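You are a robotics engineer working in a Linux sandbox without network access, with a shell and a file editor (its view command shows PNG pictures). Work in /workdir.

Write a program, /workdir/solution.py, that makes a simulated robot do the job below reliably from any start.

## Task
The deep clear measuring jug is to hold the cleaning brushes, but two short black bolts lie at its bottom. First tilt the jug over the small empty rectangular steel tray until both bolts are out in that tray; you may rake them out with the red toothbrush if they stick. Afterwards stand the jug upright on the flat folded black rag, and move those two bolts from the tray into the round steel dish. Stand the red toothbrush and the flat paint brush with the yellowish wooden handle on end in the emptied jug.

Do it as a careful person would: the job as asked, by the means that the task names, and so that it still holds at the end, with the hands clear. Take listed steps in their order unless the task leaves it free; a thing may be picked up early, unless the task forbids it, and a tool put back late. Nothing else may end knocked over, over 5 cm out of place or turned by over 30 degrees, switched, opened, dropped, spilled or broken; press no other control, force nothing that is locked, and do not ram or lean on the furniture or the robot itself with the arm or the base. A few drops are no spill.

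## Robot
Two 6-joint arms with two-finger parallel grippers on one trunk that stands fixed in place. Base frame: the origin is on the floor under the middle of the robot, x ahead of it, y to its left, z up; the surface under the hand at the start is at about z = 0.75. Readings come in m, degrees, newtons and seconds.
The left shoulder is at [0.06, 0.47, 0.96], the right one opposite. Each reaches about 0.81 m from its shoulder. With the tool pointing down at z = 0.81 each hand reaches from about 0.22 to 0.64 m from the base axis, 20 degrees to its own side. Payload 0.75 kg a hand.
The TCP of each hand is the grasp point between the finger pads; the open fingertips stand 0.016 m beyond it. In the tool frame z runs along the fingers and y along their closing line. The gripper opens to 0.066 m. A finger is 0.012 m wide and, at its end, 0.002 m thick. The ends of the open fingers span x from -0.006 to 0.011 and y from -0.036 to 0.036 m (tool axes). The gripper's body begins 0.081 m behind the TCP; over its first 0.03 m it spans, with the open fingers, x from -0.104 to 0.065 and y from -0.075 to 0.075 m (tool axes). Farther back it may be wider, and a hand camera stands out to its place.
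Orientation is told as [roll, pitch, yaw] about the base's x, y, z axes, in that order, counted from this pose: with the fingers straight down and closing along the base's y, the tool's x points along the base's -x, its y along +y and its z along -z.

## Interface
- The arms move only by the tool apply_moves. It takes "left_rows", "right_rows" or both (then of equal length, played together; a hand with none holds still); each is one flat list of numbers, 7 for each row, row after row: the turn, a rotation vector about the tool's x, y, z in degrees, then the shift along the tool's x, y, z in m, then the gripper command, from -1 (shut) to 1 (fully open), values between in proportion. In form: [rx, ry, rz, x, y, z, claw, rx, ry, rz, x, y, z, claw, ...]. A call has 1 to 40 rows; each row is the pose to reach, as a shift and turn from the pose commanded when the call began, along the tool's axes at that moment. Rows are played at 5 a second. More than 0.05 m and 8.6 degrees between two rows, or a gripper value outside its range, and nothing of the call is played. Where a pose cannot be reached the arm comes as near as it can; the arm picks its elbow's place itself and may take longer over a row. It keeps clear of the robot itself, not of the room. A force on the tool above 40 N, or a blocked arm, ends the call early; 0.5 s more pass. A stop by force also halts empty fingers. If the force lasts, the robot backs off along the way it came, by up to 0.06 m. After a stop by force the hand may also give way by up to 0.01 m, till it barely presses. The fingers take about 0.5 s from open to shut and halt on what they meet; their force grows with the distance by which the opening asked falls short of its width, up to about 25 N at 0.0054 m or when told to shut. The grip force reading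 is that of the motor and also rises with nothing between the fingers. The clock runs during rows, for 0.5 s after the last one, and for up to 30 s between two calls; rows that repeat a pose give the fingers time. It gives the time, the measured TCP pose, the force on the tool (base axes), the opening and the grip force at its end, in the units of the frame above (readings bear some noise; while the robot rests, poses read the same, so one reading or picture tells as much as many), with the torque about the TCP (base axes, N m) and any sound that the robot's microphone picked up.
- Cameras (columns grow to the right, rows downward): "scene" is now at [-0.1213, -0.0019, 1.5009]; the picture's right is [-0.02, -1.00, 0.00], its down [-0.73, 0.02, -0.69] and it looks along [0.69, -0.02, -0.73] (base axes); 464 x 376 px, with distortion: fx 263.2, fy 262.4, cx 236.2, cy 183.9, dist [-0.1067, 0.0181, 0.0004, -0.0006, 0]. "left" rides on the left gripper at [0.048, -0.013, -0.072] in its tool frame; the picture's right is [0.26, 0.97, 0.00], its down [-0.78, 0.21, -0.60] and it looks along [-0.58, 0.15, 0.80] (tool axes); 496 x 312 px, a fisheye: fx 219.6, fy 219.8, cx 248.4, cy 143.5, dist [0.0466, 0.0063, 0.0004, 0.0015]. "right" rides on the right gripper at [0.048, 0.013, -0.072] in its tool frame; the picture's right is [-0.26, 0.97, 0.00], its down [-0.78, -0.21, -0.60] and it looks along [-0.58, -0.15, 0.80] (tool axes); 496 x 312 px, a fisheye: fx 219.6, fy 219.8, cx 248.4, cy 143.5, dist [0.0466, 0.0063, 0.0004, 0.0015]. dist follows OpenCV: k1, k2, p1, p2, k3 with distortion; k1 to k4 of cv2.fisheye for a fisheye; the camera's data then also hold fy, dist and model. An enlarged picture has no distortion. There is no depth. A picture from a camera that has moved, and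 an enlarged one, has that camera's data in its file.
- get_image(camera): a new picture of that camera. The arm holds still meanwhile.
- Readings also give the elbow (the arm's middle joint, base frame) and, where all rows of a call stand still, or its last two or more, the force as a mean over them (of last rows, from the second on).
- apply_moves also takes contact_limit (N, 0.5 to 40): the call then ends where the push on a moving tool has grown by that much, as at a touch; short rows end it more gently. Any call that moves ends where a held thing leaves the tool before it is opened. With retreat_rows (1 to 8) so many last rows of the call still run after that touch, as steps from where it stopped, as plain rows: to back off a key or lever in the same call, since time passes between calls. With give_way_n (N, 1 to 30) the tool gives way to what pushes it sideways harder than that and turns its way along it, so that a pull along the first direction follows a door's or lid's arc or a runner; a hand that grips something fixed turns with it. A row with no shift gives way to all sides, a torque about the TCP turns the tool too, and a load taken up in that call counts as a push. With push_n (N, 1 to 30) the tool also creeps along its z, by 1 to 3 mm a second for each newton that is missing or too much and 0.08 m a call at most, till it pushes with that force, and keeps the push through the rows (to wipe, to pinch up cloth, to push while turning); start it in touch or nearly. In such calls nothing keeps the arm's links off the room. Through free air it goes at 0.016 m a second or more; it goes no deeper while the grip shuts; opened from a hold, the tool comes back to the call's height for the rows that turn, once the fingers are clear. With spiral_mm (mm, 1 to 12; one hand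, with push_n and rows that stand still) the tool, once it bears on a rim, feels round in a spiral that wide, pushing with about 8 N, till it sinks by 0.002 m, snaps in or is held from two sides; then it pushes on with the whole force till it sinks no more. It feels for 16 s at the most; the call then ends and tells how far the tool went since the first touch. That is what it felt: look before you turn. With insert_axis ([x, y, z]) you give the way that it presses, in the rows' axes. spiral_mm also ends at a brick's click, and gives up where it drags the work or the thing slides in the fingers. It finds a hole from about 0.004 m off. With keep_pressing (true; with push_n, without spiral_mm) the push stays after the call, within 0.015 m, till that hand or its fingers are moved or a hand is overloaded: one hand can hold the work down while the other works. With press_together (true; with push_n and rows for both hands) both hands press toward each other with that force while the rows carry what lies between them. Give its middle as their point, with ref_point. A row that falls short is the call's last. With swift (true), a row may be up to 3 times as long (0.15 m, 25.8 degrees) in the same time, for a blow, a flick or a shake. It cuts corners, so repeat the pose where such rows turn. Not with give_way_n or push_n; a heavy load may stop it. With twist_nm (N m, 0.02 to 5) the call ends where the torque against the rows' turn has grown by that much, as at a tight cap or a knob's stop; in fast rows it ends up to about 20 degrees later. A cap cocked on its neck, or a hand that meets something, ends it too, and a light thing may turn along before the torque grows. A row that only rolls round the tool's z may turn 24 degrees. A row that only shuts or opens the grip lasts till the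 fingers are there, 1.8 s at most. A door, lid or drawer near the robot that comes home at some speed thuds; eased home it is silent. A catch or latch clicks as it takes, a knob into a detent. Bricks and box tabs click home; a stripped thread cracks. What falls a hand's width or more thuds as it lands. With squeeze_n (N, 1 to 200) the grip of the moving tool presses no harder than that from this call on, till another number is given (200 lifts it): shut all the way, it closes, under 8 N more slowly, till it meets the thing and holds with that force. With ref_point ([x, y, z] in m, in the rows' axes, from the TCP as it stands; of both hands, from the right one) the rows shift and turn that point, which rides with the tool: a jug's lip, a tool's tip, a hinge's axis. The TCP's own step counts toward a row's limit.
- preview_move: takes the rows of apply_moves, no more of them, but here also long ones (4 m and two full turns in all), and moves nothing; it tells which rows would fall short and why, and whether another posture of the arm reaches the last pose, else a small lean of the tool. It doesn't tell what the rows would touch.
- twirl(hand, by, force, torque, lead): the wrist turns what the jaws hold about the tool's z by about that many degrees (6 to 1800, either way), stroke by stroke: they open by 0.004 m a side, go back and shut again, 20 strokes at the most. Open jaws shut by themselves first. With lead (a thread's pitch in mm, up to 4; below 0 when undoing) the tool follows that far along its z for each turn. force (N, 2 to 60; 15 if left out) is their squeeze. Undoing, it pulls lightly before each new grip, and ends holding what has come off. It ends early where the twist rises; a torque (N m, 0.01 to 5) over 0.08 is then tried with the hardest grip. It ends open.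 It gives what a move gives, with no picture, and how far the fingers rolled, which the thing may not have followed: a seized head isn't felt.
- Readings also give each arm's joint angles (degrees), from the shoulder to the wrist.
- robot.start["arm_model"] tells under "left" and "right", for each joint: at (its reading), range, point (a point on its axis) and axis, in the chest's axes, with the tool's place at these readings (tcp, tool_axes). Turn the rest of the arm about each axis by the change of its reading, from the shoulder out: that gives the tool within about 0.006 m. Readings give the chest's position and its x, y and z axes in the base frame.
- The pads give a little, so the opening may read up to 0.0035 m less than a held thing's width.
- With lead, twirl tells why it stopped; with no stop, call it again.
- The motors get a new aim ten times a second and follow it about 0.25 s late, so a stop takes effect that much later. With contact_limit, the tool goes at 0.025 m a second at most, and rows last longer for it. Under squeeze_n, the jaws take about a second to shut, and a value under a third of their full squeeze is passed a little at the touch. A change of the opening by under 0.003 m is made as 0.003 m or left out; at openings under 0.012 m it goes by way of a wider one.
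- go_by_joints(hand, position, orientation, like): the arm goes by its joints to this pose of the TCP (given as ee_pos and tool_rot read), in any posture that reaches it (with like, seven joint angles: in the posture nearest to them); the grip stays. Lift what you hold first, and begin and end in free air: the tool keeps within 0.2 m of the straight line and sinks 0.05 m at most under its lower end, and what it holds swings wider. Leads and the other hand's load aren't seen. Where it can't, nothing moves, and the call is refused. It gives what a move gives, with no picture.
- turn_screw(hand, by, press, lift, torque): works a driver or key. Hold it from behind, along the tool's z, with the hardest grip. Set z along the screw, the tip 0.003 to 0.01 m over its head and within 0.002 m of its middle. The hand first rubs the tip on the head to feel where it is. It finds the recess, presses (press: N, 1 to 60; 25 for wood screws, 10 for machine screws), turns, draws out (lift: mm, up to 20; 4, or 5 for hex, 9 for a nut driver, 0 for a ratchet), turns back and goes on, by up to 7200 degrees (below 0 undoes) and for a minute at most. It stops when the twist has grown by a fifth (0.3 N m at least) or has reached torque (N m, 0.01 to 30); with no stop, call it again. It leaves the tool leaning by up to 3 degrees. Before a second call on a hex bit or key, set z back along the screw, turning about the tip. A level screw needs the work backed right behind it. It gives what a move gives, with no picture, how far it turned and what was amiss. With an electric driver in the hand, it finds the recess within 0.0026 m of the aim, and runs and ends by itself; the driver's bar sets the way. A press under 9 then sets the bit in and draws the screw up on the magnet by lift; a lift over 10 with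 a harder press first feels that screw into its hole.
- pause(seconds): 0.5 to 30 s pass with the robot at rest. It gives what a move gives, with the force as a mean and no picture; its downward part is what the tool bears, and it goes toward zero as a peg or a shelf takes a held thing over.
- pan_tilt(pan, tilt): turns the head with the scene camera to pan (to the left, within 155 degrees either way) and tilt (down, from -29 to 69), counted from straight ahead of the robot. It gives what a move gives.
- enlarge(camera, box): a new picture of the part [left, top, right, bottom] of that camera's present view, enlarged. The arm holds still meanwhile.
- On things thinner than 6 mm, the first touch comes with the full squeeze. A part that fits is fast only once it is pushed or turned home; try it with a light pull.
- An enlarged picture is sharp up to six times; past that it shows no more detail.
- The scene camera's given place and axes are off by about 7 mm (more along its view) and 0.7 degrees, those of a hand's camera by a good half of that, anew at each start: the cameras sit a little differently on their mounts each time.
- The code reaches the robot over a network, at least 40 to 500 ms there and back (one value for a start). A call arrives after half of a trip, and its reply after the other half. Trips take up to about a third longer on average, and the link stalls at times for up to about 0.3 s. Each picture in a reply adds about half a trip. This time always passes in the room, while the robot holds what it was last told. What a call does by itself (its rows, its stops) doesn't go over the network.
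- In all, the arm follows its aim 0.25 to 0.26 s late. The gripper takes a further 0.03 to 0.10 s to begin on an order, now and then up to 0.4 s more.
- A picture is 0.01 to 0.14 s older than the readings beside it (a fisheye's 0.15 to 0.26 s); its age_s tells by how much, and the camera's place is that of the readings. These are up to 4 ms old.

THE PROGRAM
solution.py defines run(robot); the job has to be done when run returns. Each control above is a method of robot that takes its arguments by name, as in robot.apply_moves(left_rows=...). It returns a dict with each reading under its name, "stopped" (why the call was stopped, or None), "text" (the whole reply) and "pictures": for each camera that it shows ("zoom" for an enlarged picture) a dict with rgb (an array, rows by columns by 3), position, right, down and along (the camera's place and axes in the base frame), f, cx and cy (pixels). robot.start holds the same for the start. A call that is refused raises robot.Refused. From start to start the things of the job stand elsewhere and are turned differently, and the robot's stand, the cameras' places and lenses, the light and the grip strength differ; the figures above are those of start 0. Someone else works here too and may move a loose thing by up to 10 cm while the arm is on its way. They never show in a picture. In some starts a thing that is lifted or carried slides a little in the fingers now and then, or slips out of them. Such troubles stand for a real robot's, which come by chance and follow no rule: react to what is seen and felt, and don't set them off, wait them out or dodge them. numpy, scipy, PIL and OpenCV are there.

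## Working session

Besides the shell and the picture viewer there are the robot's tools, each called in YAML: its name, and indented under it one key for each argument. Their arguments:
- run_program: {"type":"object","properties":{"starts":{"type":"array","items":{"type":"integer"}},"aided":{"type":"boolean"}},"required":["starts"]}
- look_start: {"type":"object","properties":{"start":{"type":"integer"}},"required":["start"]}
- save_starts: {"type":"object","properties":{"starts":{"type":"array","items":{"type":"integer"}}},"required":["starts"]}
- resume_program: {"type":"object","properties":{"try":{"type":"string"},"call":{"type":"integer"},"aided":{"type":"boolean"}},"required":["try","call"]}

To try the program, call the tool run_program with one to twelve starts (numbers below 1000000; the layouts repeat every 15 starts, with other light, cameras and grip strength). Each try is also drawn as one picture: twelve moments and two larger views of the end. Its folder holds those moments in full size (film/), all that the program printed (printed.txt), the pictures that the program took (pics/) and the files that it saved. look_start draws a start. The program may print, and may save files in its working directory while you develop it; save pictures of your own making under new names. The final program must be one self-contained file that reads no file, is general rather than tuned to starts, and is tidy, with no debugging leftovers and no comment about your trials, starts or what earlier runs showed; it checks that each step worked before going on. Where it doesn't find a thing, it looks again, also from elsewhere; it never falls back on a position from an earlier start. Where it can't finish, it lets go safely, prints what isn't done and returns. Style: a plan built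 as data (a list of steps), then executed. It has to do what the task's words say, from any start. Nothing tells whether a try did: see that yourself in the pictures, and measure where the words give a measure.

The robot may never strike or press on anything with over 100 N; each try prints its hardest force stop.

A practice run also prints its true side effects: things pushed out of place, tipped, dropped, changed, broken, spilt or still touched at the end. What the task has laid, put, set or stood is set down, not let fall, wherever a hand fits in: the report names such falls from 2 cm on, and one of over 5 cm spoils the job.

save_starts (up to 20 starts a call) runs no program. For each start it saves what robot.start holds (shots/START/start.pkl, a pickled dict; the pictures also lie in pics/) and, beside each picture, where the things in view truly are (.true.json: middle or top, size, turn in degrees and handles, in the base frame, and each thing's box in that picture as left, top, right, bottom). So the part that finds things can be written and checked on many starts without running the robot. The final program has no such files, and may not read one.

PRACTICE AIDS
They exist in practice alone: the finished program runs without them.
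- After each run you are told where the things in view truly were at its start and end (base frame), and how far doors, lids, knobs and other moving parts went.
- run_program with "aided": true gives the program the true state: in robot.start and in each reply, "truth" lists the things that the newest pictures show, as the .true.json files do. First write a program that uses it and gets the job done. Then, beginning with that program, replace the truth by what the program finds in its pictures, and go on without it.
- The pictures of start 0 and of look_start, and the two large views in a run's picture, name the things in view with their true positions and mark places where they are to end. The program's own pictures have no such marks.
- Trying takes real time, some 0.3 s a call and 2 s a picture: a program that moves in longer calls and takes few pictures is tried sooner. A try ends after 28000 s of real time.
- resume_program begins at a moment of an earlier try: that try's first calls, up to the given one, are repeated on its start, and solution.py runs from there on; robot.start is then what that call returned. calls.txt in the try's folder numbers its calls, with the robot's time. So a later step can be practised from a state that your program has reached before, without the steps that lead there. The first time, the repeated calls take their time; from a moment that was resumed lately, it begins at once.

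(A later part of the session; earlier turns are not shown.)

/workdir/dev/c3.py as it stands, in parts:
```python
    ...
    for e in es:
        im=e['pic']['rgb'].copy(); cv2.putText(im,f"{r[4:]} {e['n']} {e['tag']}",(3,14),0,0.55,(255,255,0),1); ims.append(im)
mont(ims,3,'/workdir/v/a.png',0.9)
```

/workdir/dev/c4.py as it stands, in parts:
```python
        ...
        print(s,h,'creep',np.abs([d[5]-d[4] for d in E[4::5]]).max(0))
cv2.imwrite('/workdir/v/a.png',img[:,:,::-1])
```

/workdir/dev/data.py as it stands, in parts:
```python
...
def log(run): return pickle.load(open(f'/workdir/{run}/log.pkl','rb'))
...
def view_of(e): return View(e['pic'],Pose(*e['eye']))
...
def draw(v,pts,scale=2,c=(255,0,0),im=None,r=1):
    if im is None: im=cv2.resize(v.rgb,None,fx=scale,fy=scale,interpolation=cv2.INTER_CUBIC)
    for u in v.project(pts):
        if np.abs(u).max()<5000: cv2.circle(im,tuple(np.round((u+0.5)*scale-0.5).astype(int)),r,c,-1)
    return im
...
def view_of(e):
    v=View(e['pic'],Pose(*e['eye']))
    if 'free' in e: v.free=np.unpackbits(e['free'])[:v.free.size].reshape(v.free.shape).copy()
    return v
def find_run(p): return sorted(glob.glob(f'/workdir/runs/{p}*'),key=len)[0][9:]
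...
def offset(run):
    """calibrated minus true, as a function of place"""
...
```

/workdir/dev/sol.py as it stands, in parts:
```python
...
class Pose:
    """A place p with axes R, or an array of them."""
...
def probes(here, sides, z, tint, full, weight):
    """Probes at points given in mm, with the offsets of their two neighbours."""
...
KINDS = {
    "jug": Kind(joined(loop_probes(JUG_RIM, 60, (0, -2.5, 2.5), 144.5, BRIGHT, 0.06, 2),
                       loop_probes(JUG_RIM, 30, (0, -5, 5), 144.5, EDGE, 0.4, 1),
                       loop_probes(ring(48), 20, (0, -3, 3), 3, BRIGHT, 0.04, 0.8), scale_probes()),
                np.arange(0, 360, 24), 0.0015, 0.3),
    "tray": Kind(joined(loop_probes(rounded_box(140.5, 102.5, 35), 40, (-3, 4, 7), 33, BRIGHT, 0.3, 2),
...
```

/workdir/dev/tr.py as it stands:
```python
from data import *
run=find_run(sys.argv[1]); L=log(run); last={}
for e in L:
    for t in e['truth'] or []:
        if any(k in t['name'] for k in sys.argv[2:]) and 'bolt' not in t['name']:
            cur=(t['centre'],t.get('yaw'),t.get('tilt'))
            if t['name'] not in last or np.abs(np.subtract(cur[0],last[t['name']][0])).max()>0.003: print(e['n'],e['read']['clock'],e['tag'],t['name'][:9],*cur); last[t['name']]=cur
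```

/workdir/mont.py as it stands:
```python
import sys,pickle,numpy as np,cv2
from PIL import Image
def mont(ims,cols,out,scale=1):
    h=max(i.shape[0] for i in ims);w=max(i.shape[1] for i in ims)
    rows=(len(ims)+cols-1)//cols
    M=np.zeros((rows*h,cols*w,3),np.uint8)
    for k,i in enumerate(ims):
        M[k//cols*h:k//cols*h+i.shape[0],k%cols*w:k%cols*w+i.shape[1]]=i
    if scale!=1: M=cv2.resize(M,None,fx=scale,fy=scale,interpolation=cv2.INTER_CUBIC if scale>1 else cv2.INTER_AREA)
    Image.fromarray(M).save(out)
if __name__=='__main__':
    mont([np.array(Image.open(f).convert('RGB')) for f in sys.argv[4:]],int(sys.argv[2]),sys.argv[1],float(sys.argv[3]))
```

run_program:
  starts: [0,1,2,3,4,5,8,9,10,12,13,14]
  aided: true

```text
start 0: the program ran to its end; ended at 489 s after 269 calls; force stops 0; side effects: none; picture: runs/020_start0/film.png
truly, at the start (base frame, m): measuring jug middle [0.45, -0.115, 0.822], turned -90.0 degrees; small steel tray middle [0.43, -0.38, 0.766], turned -90.0 degrees; folded dark rag middle [0.397, 0.259, 0.757], turned -101.0 degrees; short bolt middle [0.45, -0.092, 0.759], turned -90.0 degrees; steel parts dish middle [0.725, -0.239, 0.771], turned -97.0 degrees; short bolt middle [0.45, -0.132, 0.759], turned -90.0 degrees; old toothbrush middle [0.34, -0.191, 0.757], turned -90.0 degrees; parts brush middle [0.27, -0.205, 0.754], turned -125.0 degrees; green cloth middle [0.437, -0.605, 0.762], its own corners [[0.346, -0.63, 0.751], [0.424, -0.682, 0.751], [0.491, -0.572, 0.751], [0.333, -0.575, 0.751]], 46% lying open
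truly, at the end (base frame, m): measuring jug middle [0.395, 0.195, 0.827], turned -58.0 degrees; small steel tray middle [0.43, -0.38, 0.766], turned -90.0 degrees; folded dark rag middle [0.397, 0.259, 0.757], turned -101.0 degrees; short bolt middle [0.728, -0.23, 0.769], turned 8.0 degrees; steel parts dish middle [0.725, -0.239, 0.771], turned -97.0 degrees; short bolt middle [0.72, -0.255, 0.769], turned 31.0 degrees; old toothbrush middle [0.408, 0.237, 0.84], turned -113.0 degrees; parts brush middle [0.394, 0.178, 0.831], turned 104.0 degrees; green cloth middle [0.437, -0.605, 0.762], its own corners [[0.346, -0.63, 0.751], [0.424, -0.682, 0.751], [0.491, -0.572, 0.751], [0.333, -0.575, 0.751]], 46% lying open; red screwdriver middle [0.527, 0.63, 0.77], turned -32.0 degrees; unwashed fork leg middle [0.283, -0.938, 0.772], turned -90.0 degrees; ratchet handle middle [0.579, 0.722, 0.804], turned -165.0 degrees; club hammer middle [0.662, 0.707, 0.789], turned -163.0 degrees
truly, parts that move: blow gun trigger turns from 0 (shut) to 20 (open) degrees: -0 at the start, -0 to -0 on the way, -0 at the end
The job is done.
END clock 485.3 calls 269 pictures 115 cpu 119

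start 1: the program ran to its end; ended at 624 s after 250 calls; force stops 0; side effects: none; picture: runs/020_start1/film.png
truly, at the start (base frame, m): measuring jug middle [0.45, -0.015, 0.822], turned -90.0 degrees; small steel tray middle [0.43, -0.28, 0.766], turned -90.0 degrees; folded dark rag middle [0.349, 0.315, 0.757], turned -55.0 degrees; steel parts dish middle [0.631, -0.041, 0.771], turned 134.0 degrees; old toothbrush middle [0.283, 0.012, 0.757], turned 150.0 degrees; parts brush middle [0.256, -0.165, 0.754], turned -112.0 degrees
truly, at the end (base frame, m): measuring jug middle [0.443, -0.022, 0.822], turned -126.0 degrees; small steel tray middle [0.43, -0.28, 0.766], turned -90.0 degrees; folded dark rag middle [0.349, 0.315, 0.757], turned -55.0 degrees; short bolt middle [0.388, -0.299, 0.759], turned 180.0 degrees; steel parts dish middle [0.631, -0.041, 0.771], turned 134.0 degrees; short bolt middle [0.437, -0.295, 0.759], turned -177.0 degrees; old toothbrush middle [0.283, 0.012, 0.757], turned 150.0 degrees; parts brush middle [0.256, -0.165, 0.754], turned -112.0 degrees; unwashed fork leg middle [0.283, -0.838, 0.772], turned -90.0 degrees; green cloth middle [0.437, -0.506, 0.762], its own corners [[0.346, -0.53, 0.751], [0.424, -0.582, 0.751], [0.491, -0.472, 0.751], [0.333, -0.475, 0.751]], 46% lying open; red screwdriver middle [0.527, 0.73, 0.77], turned -32.0 degrees; fork inner tube middle [0.372, -0.89, 0.762], turned 0.0 degrees
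While trying to stand the jug upright on the rag: the rag is no longer seen in its place.
While trying to stand the jug upright on the rag: the rag is no longer seen in its place.
While trying to stand the jug upright on the rag: the jug cannot be found.
While trying to stand the jug upright on the rag: the jug cannot be found.
While trying to stand the jug upright on the rag: the jug cannot be found.
While trying to stand the jug upright on the rag: the jug cannot be found.
Not done: stand the jug upright on the rag; move one bolt into the dish; move the other bolt into the dish; stand the toothbrush in the jug; stand the paint brush in the jug
END clock 623.5 calls 250 pictures 120 cpu 173

start 2: the program ran to its end; ended at 655 s after 306 calls; force stops 0; side effects: paint brush on the floor; picture: runs/020_start2/film.png
truly, at the start (base frame, m): measuring jug middle [0.45, -0.115, 0.822], turned -90.0 degrees; small steel tray middle [0.43, -0.38, 0.766], turned -90.0 degrees; folded dark rag middle [0.362, 0.16, 0.757], turned 18.0 degrees; short bolt middle [0.45, -0.092, 0.759], turned -90.0 degrees; steel parts dish middle [0.713, -0.179, 0.771], turned -47.0 degrees; short bolt middle [0.45, -0.132, 0.759], turned -90.0 degrees; old toothbrush middle [0.34, -0.191, 0.757], turned -90.0 degrees; parts brush middle [0.28, -0.257, 0.754], turned -90.0 degrees; green cloth middle [0.437, -0.605, 0.762], its own corners [[0.346, -0.63, 0.751], [0.424, -0.682, 0.751], [0.491, -0.572, 0.751], [0.333, -0.575, 0.751]], 46% lying open
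truly, at the end (base frame, m): measuring jug middle [0.418, 0.168, 0.827], turned -69.0 degrees; small steel tray middle [0.43, -0.379, 0.766], turned -90.0 degrees; folded dark rag middle [0.362, 0.16, 0.757], turned 18.0 degrees; short bolt middle [0.706, -0.192, 0.769], turned 27.0 degrees; steel parts dish middle [0.713, -0.179, 0.771], turned -47.0 degrees; short bolt middle [0.715, -0.151, 0.769], turned 39.0 degrees; old toothbrush middle [0.434, 0.208, 0.84], turned -128.0 degrees; parts brush middle [0.21, -0.386, 0.004], turned 28.0 degrees; green cloth middle [0.437, -0.605, 0.762], its own corners [[0.346, -0.63, 0.751], [0.424, -0.682, 0.751], [0.491, -0.572, 0.751], [0.333, -0.575, 0.751]], 46% lying open; red screwdriver middle [0.527, 0.63, 0.77], turned -32.0 degrees; unwashed fork leg middle [0.283, -0.938, 0.772], turned -90.0 degrees; ratchet handle middle [0.579, 0.722, 0.804], turned -165.0 degrees; club hammer middle [0.662, 0.707, 0.789], turned -163.0 degrees
truly, parts that move: blow gun trigger turns from 0 (shut) to 20 (open) degrees: -0 at the start, -0 to -0 on the way, -0 at the end
While trying to stand the paint brush in the jug: the left arm was stopped: stopped in row 6 (left hand): the held thing left the tool; the commanded pose is now the measured one.
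While trying to stand the paint brush in the jug: the paint brush is no longer seen in its place.
While trying to stand the paint brush in the jug: no hand can take the paint brush where it has to go.
While trying to stand the paint brush in the jug: no hand can take the paint brush where it has to go.
While trying to stand the paint brush in the jug: no hand can take the paint brush where it has to go.
Not done: stand the paint brush in the jug; stand the jug upright on the rag; move the other bolt into the dish; stand the toothbrush in the jug
END clock 655.1 calls 306 pictures 143 cpu 211

start 3: the program ran to its end; ended at 492 s after 277 calls; force stops 0; side effects: none; picture: runs/020_start3/film.png
truly, at the start (base frame, m): measuring jug middle [0.45, -0.015, 0.822], turned -90.0 degrees; small steel tray middle [0.43, -0.28, 0.766], turned -90.0 degrees; folded dark rag middle [0.349, 0.338, 0.757], turned -61.0 degrees; short bolt middle [0.45, 0.007, 0.759], turned -90.0 degrees; steel parts dish middle [0.711, -0.215, 0.771], turned -90.0 degrees; old toothbrush middle [0.281, -0.036, 0.757], turned -125.0 degrees; parts brush middle [0.239, -0.225, 0.754], turned -89.0 degrees
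truly, at the end (base frame, m): measuring jug middle [0.445, -0.014, 0.822], turned -120.0 degrees; small steel tray middle [0.43, -0.28, 0.766], turned -90.0 degrees; folded dark rag middle [0.349, 0.338, 0.757], turned -61.0 degrees; short bolt middle [0.402, -0.289, 0.759], turned 140.0 degrees; steel parts dish middle [0.711, -0.215, 0.771], turned -90.0 degrees; short bolt middle [0.408, -0.26, 0.759], turned -163.0 degrees; old toothbrush middle [0.281, -0.036, 0.757], turned -125.0 degrees; parts brush middle [0.239, -0.225, 0.754], turned -89.0 degrees; unwashed fork leg middle [0.283, -0.838, 0.772], turned -90.0 degrees; green cloth middle [0.437, -0.506, 0.762], its own corners [[0.346, -0.53, 0.751], [0.424, -0.582, 0.751], [0.491, -0.472, 0.751], [0.333, -0.475, 0.751]], 46% lying open; red screwdriver middle [0.527, 0.73, 0.77], turned -32.0 degrees; fork inner tube middle [0.372, -0.89, 0.762], turned 0.0 degrees; fork inner tube middle [0.412, -0.89, 0.762], turned 0.0 degrees
While trying to stand the jug upright on the rag: the rag is no longer seen in its place.
While trying to stand the jug upright on the rag: the rag is no longer seen in its place.
While trying to stand the jug upright on the rag: the rag is no longer seen in its place.
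While trying to stand the jug upright on the rag: the rag is no longer seen in its place.
While trying to stand the jug upright on the rag: the rag is no longer seen in its place.
Not done: stand the jug upright on the rag; move one bolt into the dish; move the other bolt into the dish; stand the toothbrush in the jug; stand the paint brush in the jug
END clock 486.9 calls 277 pictures 146 cpu 161

start 4: the program ran to its end; ended at 838 s after 422 calls; force stops 0; side effects: none; picture: runs/020_start4/film.png
truly, at the start (base frame, m): measuring jug middle [0.45, -0.015, 0.822], turned -90.0 degrees; small steel tray middle [0.43, -0.28, 0.766], turned -90.0 degrees; folded dark rag middle [0.36, 0.291, 0.757], turned -129.0 degrees; steel parts dish middle [0.631, -0.071, 0.771], turned 11.0 degrees; old toothbrush middle [0.291, 0.008, 0.757], turned 141.0 degrees; parts brush middle [0.279, -0.106, 0.754], turned -155.0 degrees
truly, at the end (base frame, m): measuring jug middle [0.33, 0.243, 0.827], turned -50.0 degrees; small steel tray middle [0.43, -0.28, 0.766], turned -90.0 degrees; folded dark rag middle [0.36, 0.291, 0.757], turned -129.0 degrees; steel parts dish middle [0.631, -0.071, 0.771], turned 11.0 degrees; old toothbrush middle [0.303, 0.221, 0.838], turned 97.0 degrees; parts brush middle [0.404, -0.015, 0.754], turned 7.0 degrees; unwashed fork leg middle [0.283, -0.838, 0.772], turned -90.0 degrees; green cloth middle [0.437, -0.505, 0.762], its own corners [[0.346, -0.53, 0.751], [0.424, -0.582, 0.751], [0.491, -0.472, 0.751], [0.333, -0.475, 0.751]], 46% lying open; red screwdriver middle [0.527, 0.73, 0.77], turned -32.0 degrees; fork inner tube middle [0.373, -0.89, 0.762], turned 0.0 degrees
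While trying to stand the jug upright on the rag: the rag is no longer seen in its place.
While trying to stand the paint brush in the jug: the left arm was stopped: stopped in row 6 (left hand): the held thing left the tool; the commanded pose is now the measured one.
While trying to stand the paint brush in the jug: the fingers missed the paint brush.
While trying to stand the paint brush in the jug: the fingers missed the paint brush.
While trying to stand the paint brush in the jug: the fingers missed the paint brush.
While trying to stand the paint brush in the jug: the fingers missed the paint brush.
Not done: stand the paint brush in the jug; stand the jug upright on the rag; move the other bolt into the dish; stand the toothbrush in the jug
END clock 836.2 calls 422 pictures 182 cpu 212

start 5: the program ran to its end; ended at 829 s after 388 calls; force stops 0; side effects: none; picture: runs/020_start5/film.png
truly, at the start (base frame, m): measuring jug middle [0.45, -0.015, 0.822], turned -90.0 degrees; small steel tray middle [0.43, -0.28, 0.766], turned -90.0 degrees; folded dark rag middle [0.343, 0.282, 0.757], turned 167.0 degrees; steel parts dish middle [0.642, -0.065, 0.771], turned -93.0 degrees; old toothbrush middle [0.295, 0.038, 0.757], turned 0.0 degrees; parts brush middle [0.276, -0.117, 0.754], turned 176.0 degrees
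truly, at the end (base frame, m): measuring jug middle [0.299, 0.288, 0.827], turned -39.0 degrees; small steel tray middle [0.43, -0.28, 0.766], turned -90.0 degrees; folded dark rag middle [0.343, 0.282, 0.757], turned 167.0 degrees; steel parts dish middle [0.642, -0.065, 0.771], turned -93.0 degrees; old toothbrush middle [0.261, 0.276, 0.84], turned 47.0 degrees; parts brush middle [0.285, 0.335, 0.833], turned -91.0 degrees; unwashed fork leg middle [0.283, -0.838, 0.772], turned -90.0 degrees; green cloth middle [0.437, -0.506, 0.762], its own corners [[0.346, -0.53, 0.751], [0.424, -0.582, 0.751], [0.491, -0.472, 0.751], [0.333, -0.475, 0.751]], 46% lying open; red screwdriver middle [0.527, 0.73, 0.77], turned -32.0 degrees; fork inner tube middle [0.372, -0.89, 0.762], turned 0.0 degrees
While trying to stand the toothbrush in the jug: the toothbrush has moved.
While trying to stand the toothbrush in the jug: the toothbrush has moved.
While trying to stand the toothbrush in the jug: the toothbrush has moved.
While trying to stand the paint brush in the jug: the paint brush has moved.
While trying to stand the paint brush in the jug: the fingers missed the paint brush.
The job is done.
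END clock 826.6 calls 388 pictures 182 cpu 316

start 8: the program ran to its end; ended at 648 s after 311 calls; force stops 0; side effects: none; picture: runs/020_start8/film.png
truly, at the start (base frame, m): measuring jug middle [0.45, -0.115, 0.822], turned -90.0 degrees; small steel tray middle [0.43, -0.38, 0.766], turned -90.0 degrees; folded dark rag middle [0.356, 0.153, 0.757], turned 164.0 degrees; steel parts dish middle [0.712, -0.185, 0.771], turned 132.0 degrees; old toothbrush middle [0.289, -0.1, 0.757], turned 128.0 degrees; parts brush middle [0.248, -0.297, 0.754], turned -89.0 degrees
truly, at the end (base frame, m): measuring jug middle [0.309, 0.163, 0.827], turned -49.0 degrees; small steel tray middle [0.431, -0.38, 0.766], turned -90.0 degrees; folded dark rag middle [0.355, 0.153, 0.757], turned 164.0 degrees; short bolt middle [0.701, -0.19, 0.769], turned 36.0 degrees; steel parts dish middle [0.712, -0.185, 0.771], turned 133.0 degrees; short bolt middle [0.736, -0.191, 0.769], turned -155.0 degrees; old toothbrush middle [0.273, 0.15, 0.837], turned 28.0 degrees; parts brush middle [0.247, -0.296, 0.754], turned -86.0 degrees; green cloth middle [0.437, -0.605, 0.762], its own corners [[0.346, -0.63, 0.751], [0.424, -0.682, 0.751], [0.491, -0.572, 0.751], [0.333, -0.575, 0.751]], 46% lying open; red screwdriver middle [0.527, 0.63, 0.77], turned -32.0 degrees; unwashed fork leg middle [0.283, -0.938, 0.772], turned -90.0 degrees; ratchet handle middle [0.579, 0.722, 0.804], turned -165.0 degrees; club hammer middle [0.662, 0.707, 0.789], turned -163.0 degrees
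truly, parts that move: blow gun trigger turns from 0 (shut) to 20 (open) degrees: -0 at the start, -0 to -0 on the way, -0 at the end
While trying to stand the paint brush in the jug: the fingers missed the paint brush.
While trying to stand the paint brush in the jug: the paint brush has moved.
While trying to stand the paint brush in the jug: the paint brush has moved.
While trying to stand the paint brush in the jug: the paint brush has moved.
While trying to stand the paint brush in the jug: the paint brush has moved.
Not done: stand the paint brush in the jug; stand the jug upright on the rag; move the other bolt into the dish; stand the toothbrush in the jug
END clock 646.8 calls 311 pictures 148 cpu 284

start 9: the program ran to its end; ended at 584 s after 265 calls; force stops 0; side effects: none; picture: runs/020_start9/film.png
truly, at the start (base frame, m): measuring jug middle [0.45, -0.065, 0.822], turned -90.0 degrees; small steel tray middle [0.43, -0.33, 0.766], turned -90.0 degrees; folded dark rag middle [0.352, 0.149, 0.757], turned -24.0 degrees; short bolt middle [0.45, -0.043, 0.759], turned -90.0 degrees; steel parts dish middle [0.723, -0.218, 0.771], turned 21.0 degrees; short bolt middle [0.45, -0.083, 0.759], turned -90.0 degrees; old toothbrush middle [0.34, -0.142, 0.757], turned -90.0 degrees; parts brush middle [0.257, -0.156, 0.754], turned -93.0 degrees; green cloth middle [0.437, -0.556, 0.762], its own corners [[0.346, -0.58, 0.751], [0.424, -0.632, 0.751], [0.491, -0.522, 0.751], [0.333, -0.525, 0.751]], 46% lying open
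truly, at the end (base frame, m): measuring jug middle [0.405, 0.116, 0.827], turned -70.0 degrees; small steel tray middle [0.43, -0.33, 0.766], turned -90.0 degrees; folded dark rag middle [0.352, 0.149, 0.757], turned -24.0 degrees; short bolt middle [0.705, -0.216, 0.769], turned -151.0 degrees; steel parts dish middle [0.723, -0.218, 0.771], turned 21.0 degrees; short bolt middle [0.705, -0.248, 0.769], turned -148.0 degrees; old toothbrush middle [0.425, 0.152, 0.839], turned -147.0 degrees; parts brush middle [0.365, 0.114, 0.833], turned 28.0 degrees; green cloth middle [0.437, -0.556, 0.762], its own corners [[0.346, -0.58, 0.751], [0.424, -0.632, 0.751], [0.491, -0.522, 0.751], [0.333, -0.525, 0.751]], 46% lying open; unwashed fork leg middle [0.283, -0.888, 0.772], turned -90.0 degrees; red screwdriver middle [0.527, 0.68, 0.77], turned -32.0 degrees
truly, parts that move: blow gun trigger turns from 0 (shut) to 20 (open) degrees: -0 at the start, -0 to -0 on the way, -0 at the end
The job is done.
END clock 579.8 calls 265 pictures 115 cpu 113

start 10: the program ran to its end; ended at 558 s after 300 calls; force stops 0; side effects: none; picture: runs/020_start10/film.png
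truly, at the start (base frame, m): measuring jug middle [0.45, -0.115, 0.822], turned -90.0 degrees; small steel tray middle [0.43, -0.38, 0.766], turned -90.0 degrees; folded dark rag middle [0.336, 0.141, 0.757], turned -75.0 degrees; steel parts dish middle [0.744, -0.264, 0.771], turned -90.0 degrees; old toothbrush middle [0.292, -0.106, 0.757], turned -146.0 degrees; parts brush middle [0.28, -0.257, 0.754], turned -90.0 degrees
truly, at the end (base frame, m): measuring jug middle [0.359, 0.085, 0.827], turned -10.0 degrees; small steel tray middle [0.43, -0.38, 0.766], turned -90.0 degrees; folded dark rag middle [0.336, 0.141, 0.757], turned -75.0 degrees; short bolt middle [0.724, -0.266, 0.769], turned 20.0 degrees; steel parts dish middle [0.744, -0.264, 0.771], turned -90.0 degrees; short bolt middle [0.758, -0.27, 0.769], turned 16.0 degrees; old toothbrush middle [0.324, 0.075, 0.833], turned 79.0 degrees; parts brush middle [0.365, 0.08, 0.833], turned 166.0 degrees; green cloth middle [0.437, -0.605, 0.762], its own corners [[0.346, -0.63, 0.751], [0.424, -0.682, 0.751], [0.491, -0.572, 0.751], [0.333, -0.575, 0.751]], 46% lying open; red screwdriver middle [0.527, 0.63, 0.77], turned -32.0 degrees; unwashed fork leg middle [0.283, -0.938, 0.772], turned -90.0 degrees; ratchet handle middle [0.579, 0.722, 0.804], turned -165.0 degrees
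truly, parts that move: blow gun trigger turns from 0 (shut) to 20 (open) degrees: -0 at the start, -0 to -0 on the way, -0 at the end
While trying to stand the toothbrush in the jug: the toothbrush has moved.
The job is done.
END clock 556.7 calls 300 pictures 132 cpu 169

start 12: the program ran to its end; ended at 684 s after 312 calls; force stops 0; side effects: none; picture: runs/020_start12/film.png
truly, at the start (base frame, m): measuring jug middle [0.45, -0.065, 0.822], turned -90.0 degrees; small steel tray middle [0.43, -0.33, 0.766], turned -90.0 degrees; folded dark rag middle [0.361, 0.134, 0.757], turned 179.0 degrees; steel parts dish middle [0.62, -0.09, 0.771], turned -169.0 degrees; old toothbrush middle [0.295, -0.047, 0.757], turned 132.0 degrees; parts brush middle [0.28, -0.207, 0.754], turned -90.0 degrees
truly, at the end (base frame, m): measuring jug middle [0.289, 0.128, 0.827], turned -148.0 degrees; small steel tray middle [0.43, -0.33, 0.766], turned -90.0 degrees; folded dark rag middle [0.361, 0.134, 0.757], turned 179.0 degrees; steel parts dish middle [0.62, -0.09, 0.771], turned -169.0 degrees; old toothbrush middle [0.318, 0.153, 0.832], turned -168.0 degrees; parts brush middle [0.327, 0.115, 0.834], turned 163.0 degrees; green cloth middle [0.437, -0.556, 0.762], its own corners [[0.346, -0.58, 0.751], [0.424, -0.632, 0.751], [0.491, -0.522, 0.751], [0.333, -0.525, 0.751]], 46% lying open; unwashed fork leg middle [0.283, -0.888, 0.772], turned -90.0 degrees; red screwdriver middle [0.527, 0.68, 0.77], turned -32.0 degrees
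truly, parts that move: blow gun trigger turns from 0 (shut) to 20 (open) degrees: -0 at the start, -0 to -0 on the way, -0 at the end
While trying to stand the toothbrush in the jug: the jug is no longer seen in its place.
The job is done.
END clock 679.7 calls 312 pictures 137 cpu 130

start 13: the program ran to its end; ended at 597 s after 299 calls; force stops 0; side effects: none; picture: runs/020_start13/film.png
truly, at the start (base frame, m): measuring jug middle [0.45, -0.115, 0.822], turned -90.0 degrees; small steel tray middle [0.43, -0.38, 0.766], turned -90.0 degrees; folded dark rag middle [0.399, 0.237, 0.757], turned -109.0 degrees; steel parts dish middle [0.715, -0.173, 0.771], turned -26.0 degrees; old toothbrush middle [0.292, -0.109, 0.757], turned 166.0 degrees; parts brush middle [0.28, -0.257, 0.754], turned -90.0 degrees
truly, at the end (base frame, m): measuring jug middle [0.386, 0.175, 0.827], turned -48.0 degrees; small steel tray middle [0.43, -0.38, 0.766], turned -90.0 degrees; folded dark rag middle [0.399, 0.237, 0.757], turned -109.0 degrees; short bolt middle [0.703, -0.186, 0.769], turned 20.0 degrees; steel parts dish middle [0.715, -0.173, 0.771], turned -26.0 degrees; short bolt middle [0.714, -0.151, 0.769], turned 53.0 degrees; old toothbrush middle [0.339, 0.168, 0.839], turned 46.0 degrees; parts brush middle [0.361, 0.177, 0.824], turned 91.0 degrees; green cloth middle [0.437, -0.605, 0.762], its own corners [[0.346, -0.63, 0.751], [0.424, -0.682, 0.751], [0.491, -0.572, 0.751], [0.333, -0.575, 0.751]], 46% lying open; red screwdriver middle [0.527, 0.63, 0.77], turned -32.0 degrees; unwashed fork leg middle [0.283, -0.938, 0.772], turned -90.0 degrees
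truly, parts that move: blow gun trigger turns from 0 (shut) to 20 (open) degrees: -0 at the start, -0 to -0 on the way, -0 at the end
The job is done.
END clock 593.9 calls 299 pictures 123 cpu 144

start 14: the program ran to its end; ended at 646 s after 274 calls; force stops 0; side effects: none; picture: runs/020_start14/film.png
truly, at the start (base frame, m): measuring jug middle [0.45, -0.015, 0.822], turned -90.0 degrees; small steel tray middle [0.43, -0.28, 0.766], turned -90.0 degrees; folded dark rag middle [0.445, 0.23, 0.757], turned -87.0 degrees; steel parts dish middle [0.629, -0.037, 0.771], turned 3.0 degrees; old toothbrush middle [0.34, -0.091, 0.757], turned -90.0 degrees; parts brush middle [0.287, -0.087, 0.754], turned -83.0 degrees
truly, at the end (base frame, m): measuring jug middle [0.447, 0.158, 0.827], turned -58.0 degrees; small steel tray middle [0.43, -0.28, 0.766], turned -90.0 degrees; folded dark rag middle [0.445, 0.23, 0.757], turned -87.0 degrees; steel parts dish middle [0.629, -0.037, 0.771], turned 3.0 degrees; old toothbrush middle [0.462, 0.199, 0.84], turned -134.0 degrees; parts brush middle [0.423, 0.145, 0.831], turned 47.0 degrees; unwashed fork leg middle [0.283, -0.838, 0.772], turned -90.0 degrees; green cloth middle [0.437, -0.505, 0.762], its own corners [[0.346, -0.53, 0.751], [0.424, -0.582, 0.751], [0.491, -0.472, 0.751], [0.333, -0.475, 0.751]], 46% lying open; red screwdriver middle [0.527, 0.73, 0.77], turned -32.0 degrees; fork inner tube middle [0.373, -0.89, 0.762], turned 0.0 degrees
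truly, parts that move: blow gun trigger turns from 0 (shut) to 20 (open) degrees: -0 at the start, -0 to -0 on the way, -0 at the end
The job is done.
END clock 641.1 calls 274 pictures 115 cpu 120
```

```bash
cd /workdir && awk '/> sight paint brush/{f=1} f' runs/020_start4/out.txt | grep -v "^   search \(tray\|dish\|rag\|jug\)" | cut -c1-170 | sed -n 1,110p; cd dev; python3 tr.py 020_start4 parts
```

```text
> sight paint brush
   search paint brush 1 (0.281,-0.109,0.750 yaw -157 tilt 0) 0.94
> fetch paint brush
> take paint brush
  #288 t=627.0 r n=37 p=[ 0.356 -0.076  0.806] z=[-0.46 -0.19 -0.87] q=[  48.   60.   45.   11.  103. -157.] w=0.0318 gf=0.0 F=[6.1, 6.4, 5.4]
> sight paint brush
   search paint brush 2 (0.284,-0.108,0.750 yaw -154 tilt 0) 0.69
  #291 t=629.2 r n=4 p=[ 0.353 -0.075  0.796] z=[-0.45 -0.22 -0.87] q=[  50.   62.   43.   10.  104. -158.] w=0.0318 gf=0.1 F=[-22.0, -25.3, 2.8]
> sight paint brush
   search paint brush 2 (0.285,-0.108,0.750 yaw -156 tilt 0) 0.69
  #294 t=631.5 r n=5 p=[ 0.344 -0.081  0.776] z=[-0.46 -0.21 -0.86] q=[  49.   61.   50.   11.   98. -158.] w=0.0318 gf=0.0 F=[20.0, 24.8, -7.7]
  #295 t=632.6 r n=2 p=[ 0.345 -0.081  0.779] z=[-0.46 -0.2  -0.87] q=[  49.   60.   50.   11.   98. -158.] w=0.0318 gf=0.0 F=[17.7, 21.9, -7.4]
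  #296 t=634.1 r n=4 p=[ 0.341 -0.084  0.769] z=[-0.46 -0.2  -0.87] q=[  49.   60.   54.   11.   95. -158.] w=0.032 gf=0.5 F=[20.3, 20.7, -5.3]
  #297 t=635.1 r n=2 p=[ 0.339 -0.085  0.77 ] z=[-0.46 -0.2  -0.87] q=[  50.   59.   54.   11.   95. -158.] w=0.0318 gf=0.2 F=[18.8, 21.1, -9.4]
  #298 t=636.6 r n=3 p=[ 0.338 -0.085  0.77 ] z=[-0.46 -0.2  -0.87] q=[  50.   59.   54.   11.   95. -158.] w=0.0151 gf=33.1 F=[14.7, 16.8, -1.7]
  #299 t=638.5 r n=6 p=[ 0.338 -0.084  0.819] z=[-0.46 -0.2  -0.87] q=[  50.   54.   54.   11.  100. -157.] w=0.0151 gf=33.2 F=[3.8, 5.2, -7.5]
> check_hold
   seat score 0.94 was 0.72 each [np.float64(0.94), np.float64(0.1)]
   seat change mm [ 2.8 -0.  -0.5] deg [-2.  -3.4  2.4]
> put
> bring
  #302 t=647.9 r n=40 p=[ 0.344 -0.003  0.966] z=[ 0.53  0.03 -0.85] q=[ 69.  30.  71. -33.  69.  75.] w=0.0151 gf=32.8 F=[3.0, 4.8, 6.3]
  #303 t=649.9 r n=7 p=[0.341 0.001 0.817] z=[ 0.55  0.04 -0.84] q=[ 70.  41.  82. -42.  51.  96.] w=0.0151 gf=33.4 F=[1.4, 6.3, 5.9]
> check_hold
   seat score 0.18 was 0.11 each [np.float64(0.0), np.float64(0.18)]
   seat change mm [-0. -0. -0.] deg [0. 0. 0.]
  #306 t=651.6 r n=2 p=[ 0.343 -0.001  0.814] z=[ 0.56  0.03 -0.83] q=[ 70.  42.  82. -43.  51.  96.] w=0.0151 gf=33.2 F=[1.3, 3.0, 3.4]
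  #307 t=653.5 r n=6 p=[ 0.341 -0.002  0.779] z=[ 0.55  0.02 -0.84] q=[ 70.  46.  82. -45.  48.  99.] w=0.0151 gf=32.6 F=[-5.2, -11.0, 4.0]
  #308 t=654.9 r n=4 p=[ 0.343 -0.001  0.78 ] z=[ 0.55  0.03 -0.83] q=[ 70.  46.  82. -45.  48.  99.] w=0.0151 gf=32.8 F=[2.4, 10.2, -7.9]
  #309 t=656.6 r n=5 p=[ 0.342 -0.002  0.771] z=[ 0.55  0.02 -0.84] q=[ 70.  46.  82. -46.  48. 100.] w=0.0151 gf=33.0 F=[-5.8, -17.2, 6.3]
  #310 t=658.2 r n=5 p=[ 0.342 -0.002  0.772] z=[ 0.55  0.02 -0.84] q=[ 70.  46.  82. -45.  48. 100.] w=0.0151 gf=33.5 F=[3.9, 7.7, -8.1]
  #311 t=659.7 r n=3 p=[ 0.341 -0.001  0.771] z=[ 0.55  0.03 -0.84] q=[ 70.  46.  82. -45.  48. 100.] w=0.0321 gf=0.1 F=[6.7, 19.7, -8.8]
  #312 t=661.7 r n=7 p=[ 0.318 -0.002  0.811] z=[ 0.55  0.02 -0.84] q=[ 73.  40.  84. -43.  51.  99.] w=0.0321 gf=0.0 F=[7.3, 17.5, -7.6]
> take paint brush
  #313 t=669.3 r n=21 p=[ 0.26 -0.63  1.1 ] z=[ 0.  0. -1.] q=[-38. -19. 102.  -1.  98.  -5.] w=0.0321 gf=0.0 F=[-7.4, 8.0, -10.7]
  #314 t=670.5 l n=3 p=[0.262 0.634 1.099] z=[-0.  0. -1.] q=[-39. -18. 101.   1.  98.  -5.] w=0.0313 gf=0.0 F=[-1.2, -0.9, -0.3]
  #315 t=675.6 l n=22 p=[ 0.315 -0.002  0.803] z=[ 0.64 -0.01 -0.77] q=[ 75.  43.  84. -50.  54. 106.] w=0.0313 gf=0.1 F=[2.1, -3.0, 6.5]
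> sight paint brush
   search paint brush 2 (0.409,-0.006,0.750 yaw 8 tilt 0) 0.41
  #318 t=677.8 l n=4 p=[ 0.319 -0.002  0.791] z=[ 0.64 -0.01 -0.77] q=[ 74.  45.  84. -51.  53. 106.] w=0.0313 gf=0.1 F=[-5.2, 17.6, 6.2]
> sight paint brush
   search paint brush 2 (0.408,-0.006,0.750 yaw 7 tilt 0) 0.35
  #321 t=680.0 l n=4 p=[ 0.332 -0.     0.777] z=[ 0.64  0.   -0.77] q=[ 73.  47.  82. -52.  52. 106.] w=0.0313 gf=0.1 F=[-7.1, 17.3, 6.8]
  #322 t=681.6 l n=4 p=[ 0.341 -0.005  0.769] z=[ 0.64 -0.01 -0.76] q=[ 72.  49.  80. -52.  51. 106.] w=0.0309 gf=0.0 F=[-9.1, 15.8, 11.0]
  #323 t=683.2 l n=5 p=[ 0.342 -0.004  0.768] z=[ 0.65 -0.01 -0.76] q=[ 72.  49.  81. -53.  51. 106.] w=0.0315 gf=0.7 F=[5.4, -21.2, -8.5]
  #324 t=684.7 l n=3 p=[ 0.342 -0.004  0.769] z=[ 0.64 -0.01 -0.77] q=[ 72.  49.  81. -52.  51. 106.] w=0.0151 gf=32.9 F=[1.0, -3.4, -0.8]
  #325 t=687.3 l n=6 p=[ 0.343 -0.003  0.813] z=[ 0.64  0.   -0.77] q=[ 72.  44.  81. -49.  54. 100.] w=0.0 gf=23.2 F=[2.0, -6.4, -0.4] stopped in row 6 (left hand): the 
While trying to stand the paint brush in the jug: the left arm was stopped: stopped in row 6 (left hand): the held thing left the tool; the commanded pose is now the meas
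> recover
> let_go
  #326 t=689.2 l n=3 p=[ 0.343 -0.003  0.812] z=[ 0.64  0.   -0.77] q=[ 72.  44.  81. -49.  54. 100.] w=0.032 gf=0.2 F=[-0.9, 2.0, 0.1]
  #327 t=691.4 l n=8 p=[ 0.316 -0.007  0.856] z=[ 0.65 -0.01 -0.76] q=[ 75.  38.  82. -47.  58.  99.] w=0.032 gf=0.0 F=[6.7, -20.5, -7.6]
  #328 t=696.1 l n=20 p=[0.26  0.632 1.097] z=[ 0.01 -0.02 -1.  ] q=[-40. -19. 102.   2.  98.  -6.] w=0.032 gf=0.1 F=[-8.1, -8.1, -10.4]
> take_stock
   search paint brush 1 (0.398,-0.008,0.750 yaw -1 tilt 0) 0.84
> sight paint brush
   search paint brush 1 (0.401,-0.009,0.750 yaw 3 tilt 0) 0.89
> fetch paint brush
> take paint brush
  #336 t=709.3 l n=22 p=[ 0.314 -0.018  0.814] z=[ 0.65  0.01 -0.76] q=[ 75.  45.  78. -48.  58. 106.] w=0.032 gf=0.0 F=[1.6, -5.1, 4.6]
> sight paint brush
   search paint brush 2 (0.398,-0.017,0.750 yaw -8 tilt 0) 0.52
  #339 t=711.9 l n=6 p=[ 0.313 -0.005  0.786] z=[ 0.63 -0.08 -0.77] q=[ 74.  44.  87. -54.  48. 104.] w=0.032 gf=0.0 F=[4.3, -20.4, -8.1]
  #340 t=712.9 l n=2 p=[ 0.315 -0.006  0.793] z=[ 0.64 -0.09 -0.77] q=[ 74.  43.  87. -54.  48. 104.] w=0.032 gf=0.1 F=[3.7, -15.5, -9.5]
> sight paint brush
   search paint brush 2 (0.402,-0.008,0.750 yaw 5 tilt 0) 0.58
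  #343 t=715.5 l n=6 p=[ 0.33  -0.015  0.783] z=[ 0.65  0.04 -0.76] q=[ 74.  50.  75. -49.  58. 107.] w=0.032 gf=0.1 F=[-5.6, 21.8, 5.4]
  #344 t=716.5 l n=2 p=[ 0.331 -0.014  0.777] z=[ 0.64  0.06 -0.77] q=[ 74.  51.  74. -48.  58. 106.] w=0.032 gf=0.1 F=[-6.2, 21.0, 6.3]
  #345 t=718.0 l n=4 p=[ 0.34  -0.018  0.775] z=[ 0.65  0.05 -0.76] q=[ 73.  52.  72. -49.  58. 106.] w=0.0323 gf=1.0 F=[-10.7, 18.5, 14.5]
  #346 t=719.8 l n=6 p=[ 0.341 -0.015  0.776] z=[ 0.64  0.05 -0.77] q=[ 72.  52.  73. -48.  58. 105.] w=0.032 gf=0.1 F=[5.8, -23.6, -8.3]
  #347 t=721.2 l n=3 p=[ 0.342 -0.014  0.776] z=[ 0.64  0.05 -0.77] q=[ 72.  52.  73. -48.  58. 105.] w=0.0 gf=25.7 F=[6.1, -21.5, -6.8]
While trying to stand the paint brush in the jug: the fingers missed the paint brush.
> recover
> let_go
  #348 t=723.5 l n=3 p=[ 0.342 -0.013  0.776] z=[ 0.64  0.05 -0.77] q=[ 72.  52.  73. -48.  58. 105.] w=0.032 gf=0.0 F=[1.2, -5.3, -1.0]
  #349 t=725.4 l n=6 p=[ 0.314 -0.016  0.808] z=[ 0.64  0.06 -0.77] q=[ 75.  47.  75. -46.  62. 105.] w=0.032 gf=0.1 F=[6.7, -21.6, -9.0]
  #350 t=730.4 l n=22 p=[0.259 0.632 1.096] z=[ 0.01 -0.02 -1.  ] q=[-40. -18. 102.   2.  98.  -6.] w=0.032 gf=0.0 F=[-8.1, -9.2, -9.5]
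> take_stock
   search paint brush 1 (0.399,-0.011,0.750 yaw 1 tilt 0) 0.86
> sight paint brush
   search paint brush 1 (0.402,-0.012,0.750 yaw 5 tilt 0) 0.9
> fetch paint brush
> take paint brush
  #358 t=744.0 l n=22 p=[ 0.314 -0.026  0.813] z=[ 0.65  0.04 -0.76] q=[ 76.  47.  74. -46.  61. 105.] w=0.032 gf=0.1 F=[1.6, -6.5, 5.0]
> sight paint brush
   search paint brush 2 (0.399,-0.020,0.750 yaw -5 tilt 0) 0.52
  #361 t=746.6 l n=6 p=[ 0.315 -0.011  0.788] z=[ 0.64 -0.05 -0.77] q=[ 74.  45.  84. -52.  51. 104.] w=0.032 gf=0.0 F=[5.2, -20.7, -8.9]
  #362 t=747.6 l n=2 p=[ 0.316 -0.012  0.793] z=[ 0.64 -0.06 -0.77] q=[ 74.  44.  84. -52.  50. 103.] w=0.032 gf=0.1 F=[-1.5, 3.2, -7.9]
> sight paint brush
   search paint brush 2 (0.403,-0.011,0.750 yaw 7 tilt 0) 0.58
  #365 t=750.6 l n=7 p=[ 0.332 -0.021  0.782] z=[ 0.64  0.06 -0.76] q=[ 74.  52.  71. -47.  60. 106.] w=0.032 gf=0.1 F=[-6.9, 22.6, 5.4]
  #366 t=751.6 l n=2 p=[ 0.332 -0.02   0.777] z=[ 0.64  0.08 -0.77] q=[ 74.  53.  70. -46.  61. 106.] w=0.032 gf=0.0 F=[-5.7, 22.8, 5.5]
  #367 t=753.1 l n=4 p=[ 0.341 -0.023  0.775] z=[ 0.64  0.07 -0.76] q=[ 73.  54.  69. -47.  60. 106.] w=0.0323 gf=0.8 F=[-9.7, 19.1, 14.1]
  #368 t=754.9 l n=6 p=[ 0.343 -0.019  0.776] z=[ 0.64  0.08 -0.76] q=[ 73.  54.  69. -47.  61. 105.] w=0.032 gf=0.0 F=[4.0, -14.2, -7.8]
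  #369 t=756.4 l n=3 p=[ 0.343 -0.018  0.776] z=[ 0.64  0.08 -0.77] q=[ 72.  53.  69. -46.  61. 104.] w=0.0 gf=25.7 F=[4.1, -15.5, -8.3]
While trying to stand the paint brush in the jug: the fingers missed the paint brush.
> recover
> let_go
  #370 t=758.7 l n=3 p=[ 0.343 -0.018  0.776] z=[ 0.64  0.08 -0.77] q=[ 72.  53.  69. -46.  61. 104.] w=0.032 gf=0.0 F=[1.8, -5.8, -1.0]
  #371 t=760.5 l n=6 p=[ 0.316 -0.021  0.808] z=[ 0.64  0.09 -0.76] q=[ 76.  49.  71. -45.  65. 104.] w=0.032 gf=0.2 F=[6.8, -24.1, -9.2]
  #372 t=765.6 l n=22 p=[0.26  0.632 1.097] z=[ 0.01 -0.02 -1.  ] q=[-40. -18. 102.   2.  98.  -6.] w=0.032 gf=0.1 F=[-8.2, -8.4, -10.7]
> take_stock
   search paint brush 1 (0.403,-0.014,0.750 yaw 5 tilt 0) 0.87
> sight paint brush
   search paint brush 1 (0.406,-0.015,0.750 yaw 9 tilt 0) 0.9
> fetch paint brush
> take paint brush
  #380 t=778.9 l n=22 p=[ 0.318 -0.035  0.815] z=[ 0.64  0.07 -0.76] q=[ 76.  50.  67. -44.  66. 105.] w=0.032 gf=0.1 F=[1.2, -6.3, 5.8]
> sight paint brush
   search paint brush 2 (0.406,-0.023,0.750 yaw -2 tilt 0) 0.49
4 8.3  steel par [0.631, -0.071, 0.771] 11.0 0
4 8.3  parts bru [0.279, -0.106, 0.754] -155.0 1
300 638.5 check_hold parts bru [0.279, -0.108, 0.803] -157.0 0
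304 649.9 check_hold parts bru [0.398, 0.0, 0.804] -2.0 5
316 675.6 sight paint brush parts bru [0.399, -0.006, 0.754] -4.0 1
329 696.1 recover parts bru [0.395, -0.005, 0.754] -1.0 1
351 730.4 recover parts bru [0.396, -0.009, 0.754] 1.0 1
373 765.6 recover parts bru [0.399, -0.013, 0.754] 5.0 1
417 836.2 recover parts bru [0.404, -0.015, 0.754] 7.0 1
```

```bash
cd /workdir/dev && cat > ov2.py <<'EOF'
# ov2.py run name n n n ... : pictures with the true outline (green) and the estimate after the search (red)
from data import *
run=find_run(sys.argv[1]); L=log(run); name=sys.argv[2]; ims=[]; off=offset(run)
for k,e in enumerate(L):
    if str(e['n']) in sys.argv[3:]:
        v=view_of(e); im=v.rgb.copy(); im[v.free==0]=im[v.free==0]*0.6+np.array([0,0,80]); 
        im=cv2.resize(im,None,fx=1.5,fy=1.5,interpolation=cv2.INTER_CUBIC)
        nxt=next(x for x in L[k+1:] if x['read']['clock']>e['read']['clock']+1)
        pts=KINDS[name].probes.points
        P=Pose(*nxt['things'][name]); draw(v,P(pts[:,0]),1.5,(255,0,0),im,2); draw(v,P(pts[:,1:].reshape(-1,3)),1.5,(255,255,0),im,1)
        cv2.putText(im,f"{e['n']} {e['tag']}",(3,14),0,0.55,(255,255,0),1); ims.append(im)
mont(ims,3,'/workdir/v/a.png',0.75)
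EOF
python3 ov2.py 020_start4 "paint brush" 316 317 320 337 338 342 359 360 364
```

```text
(no output)
```

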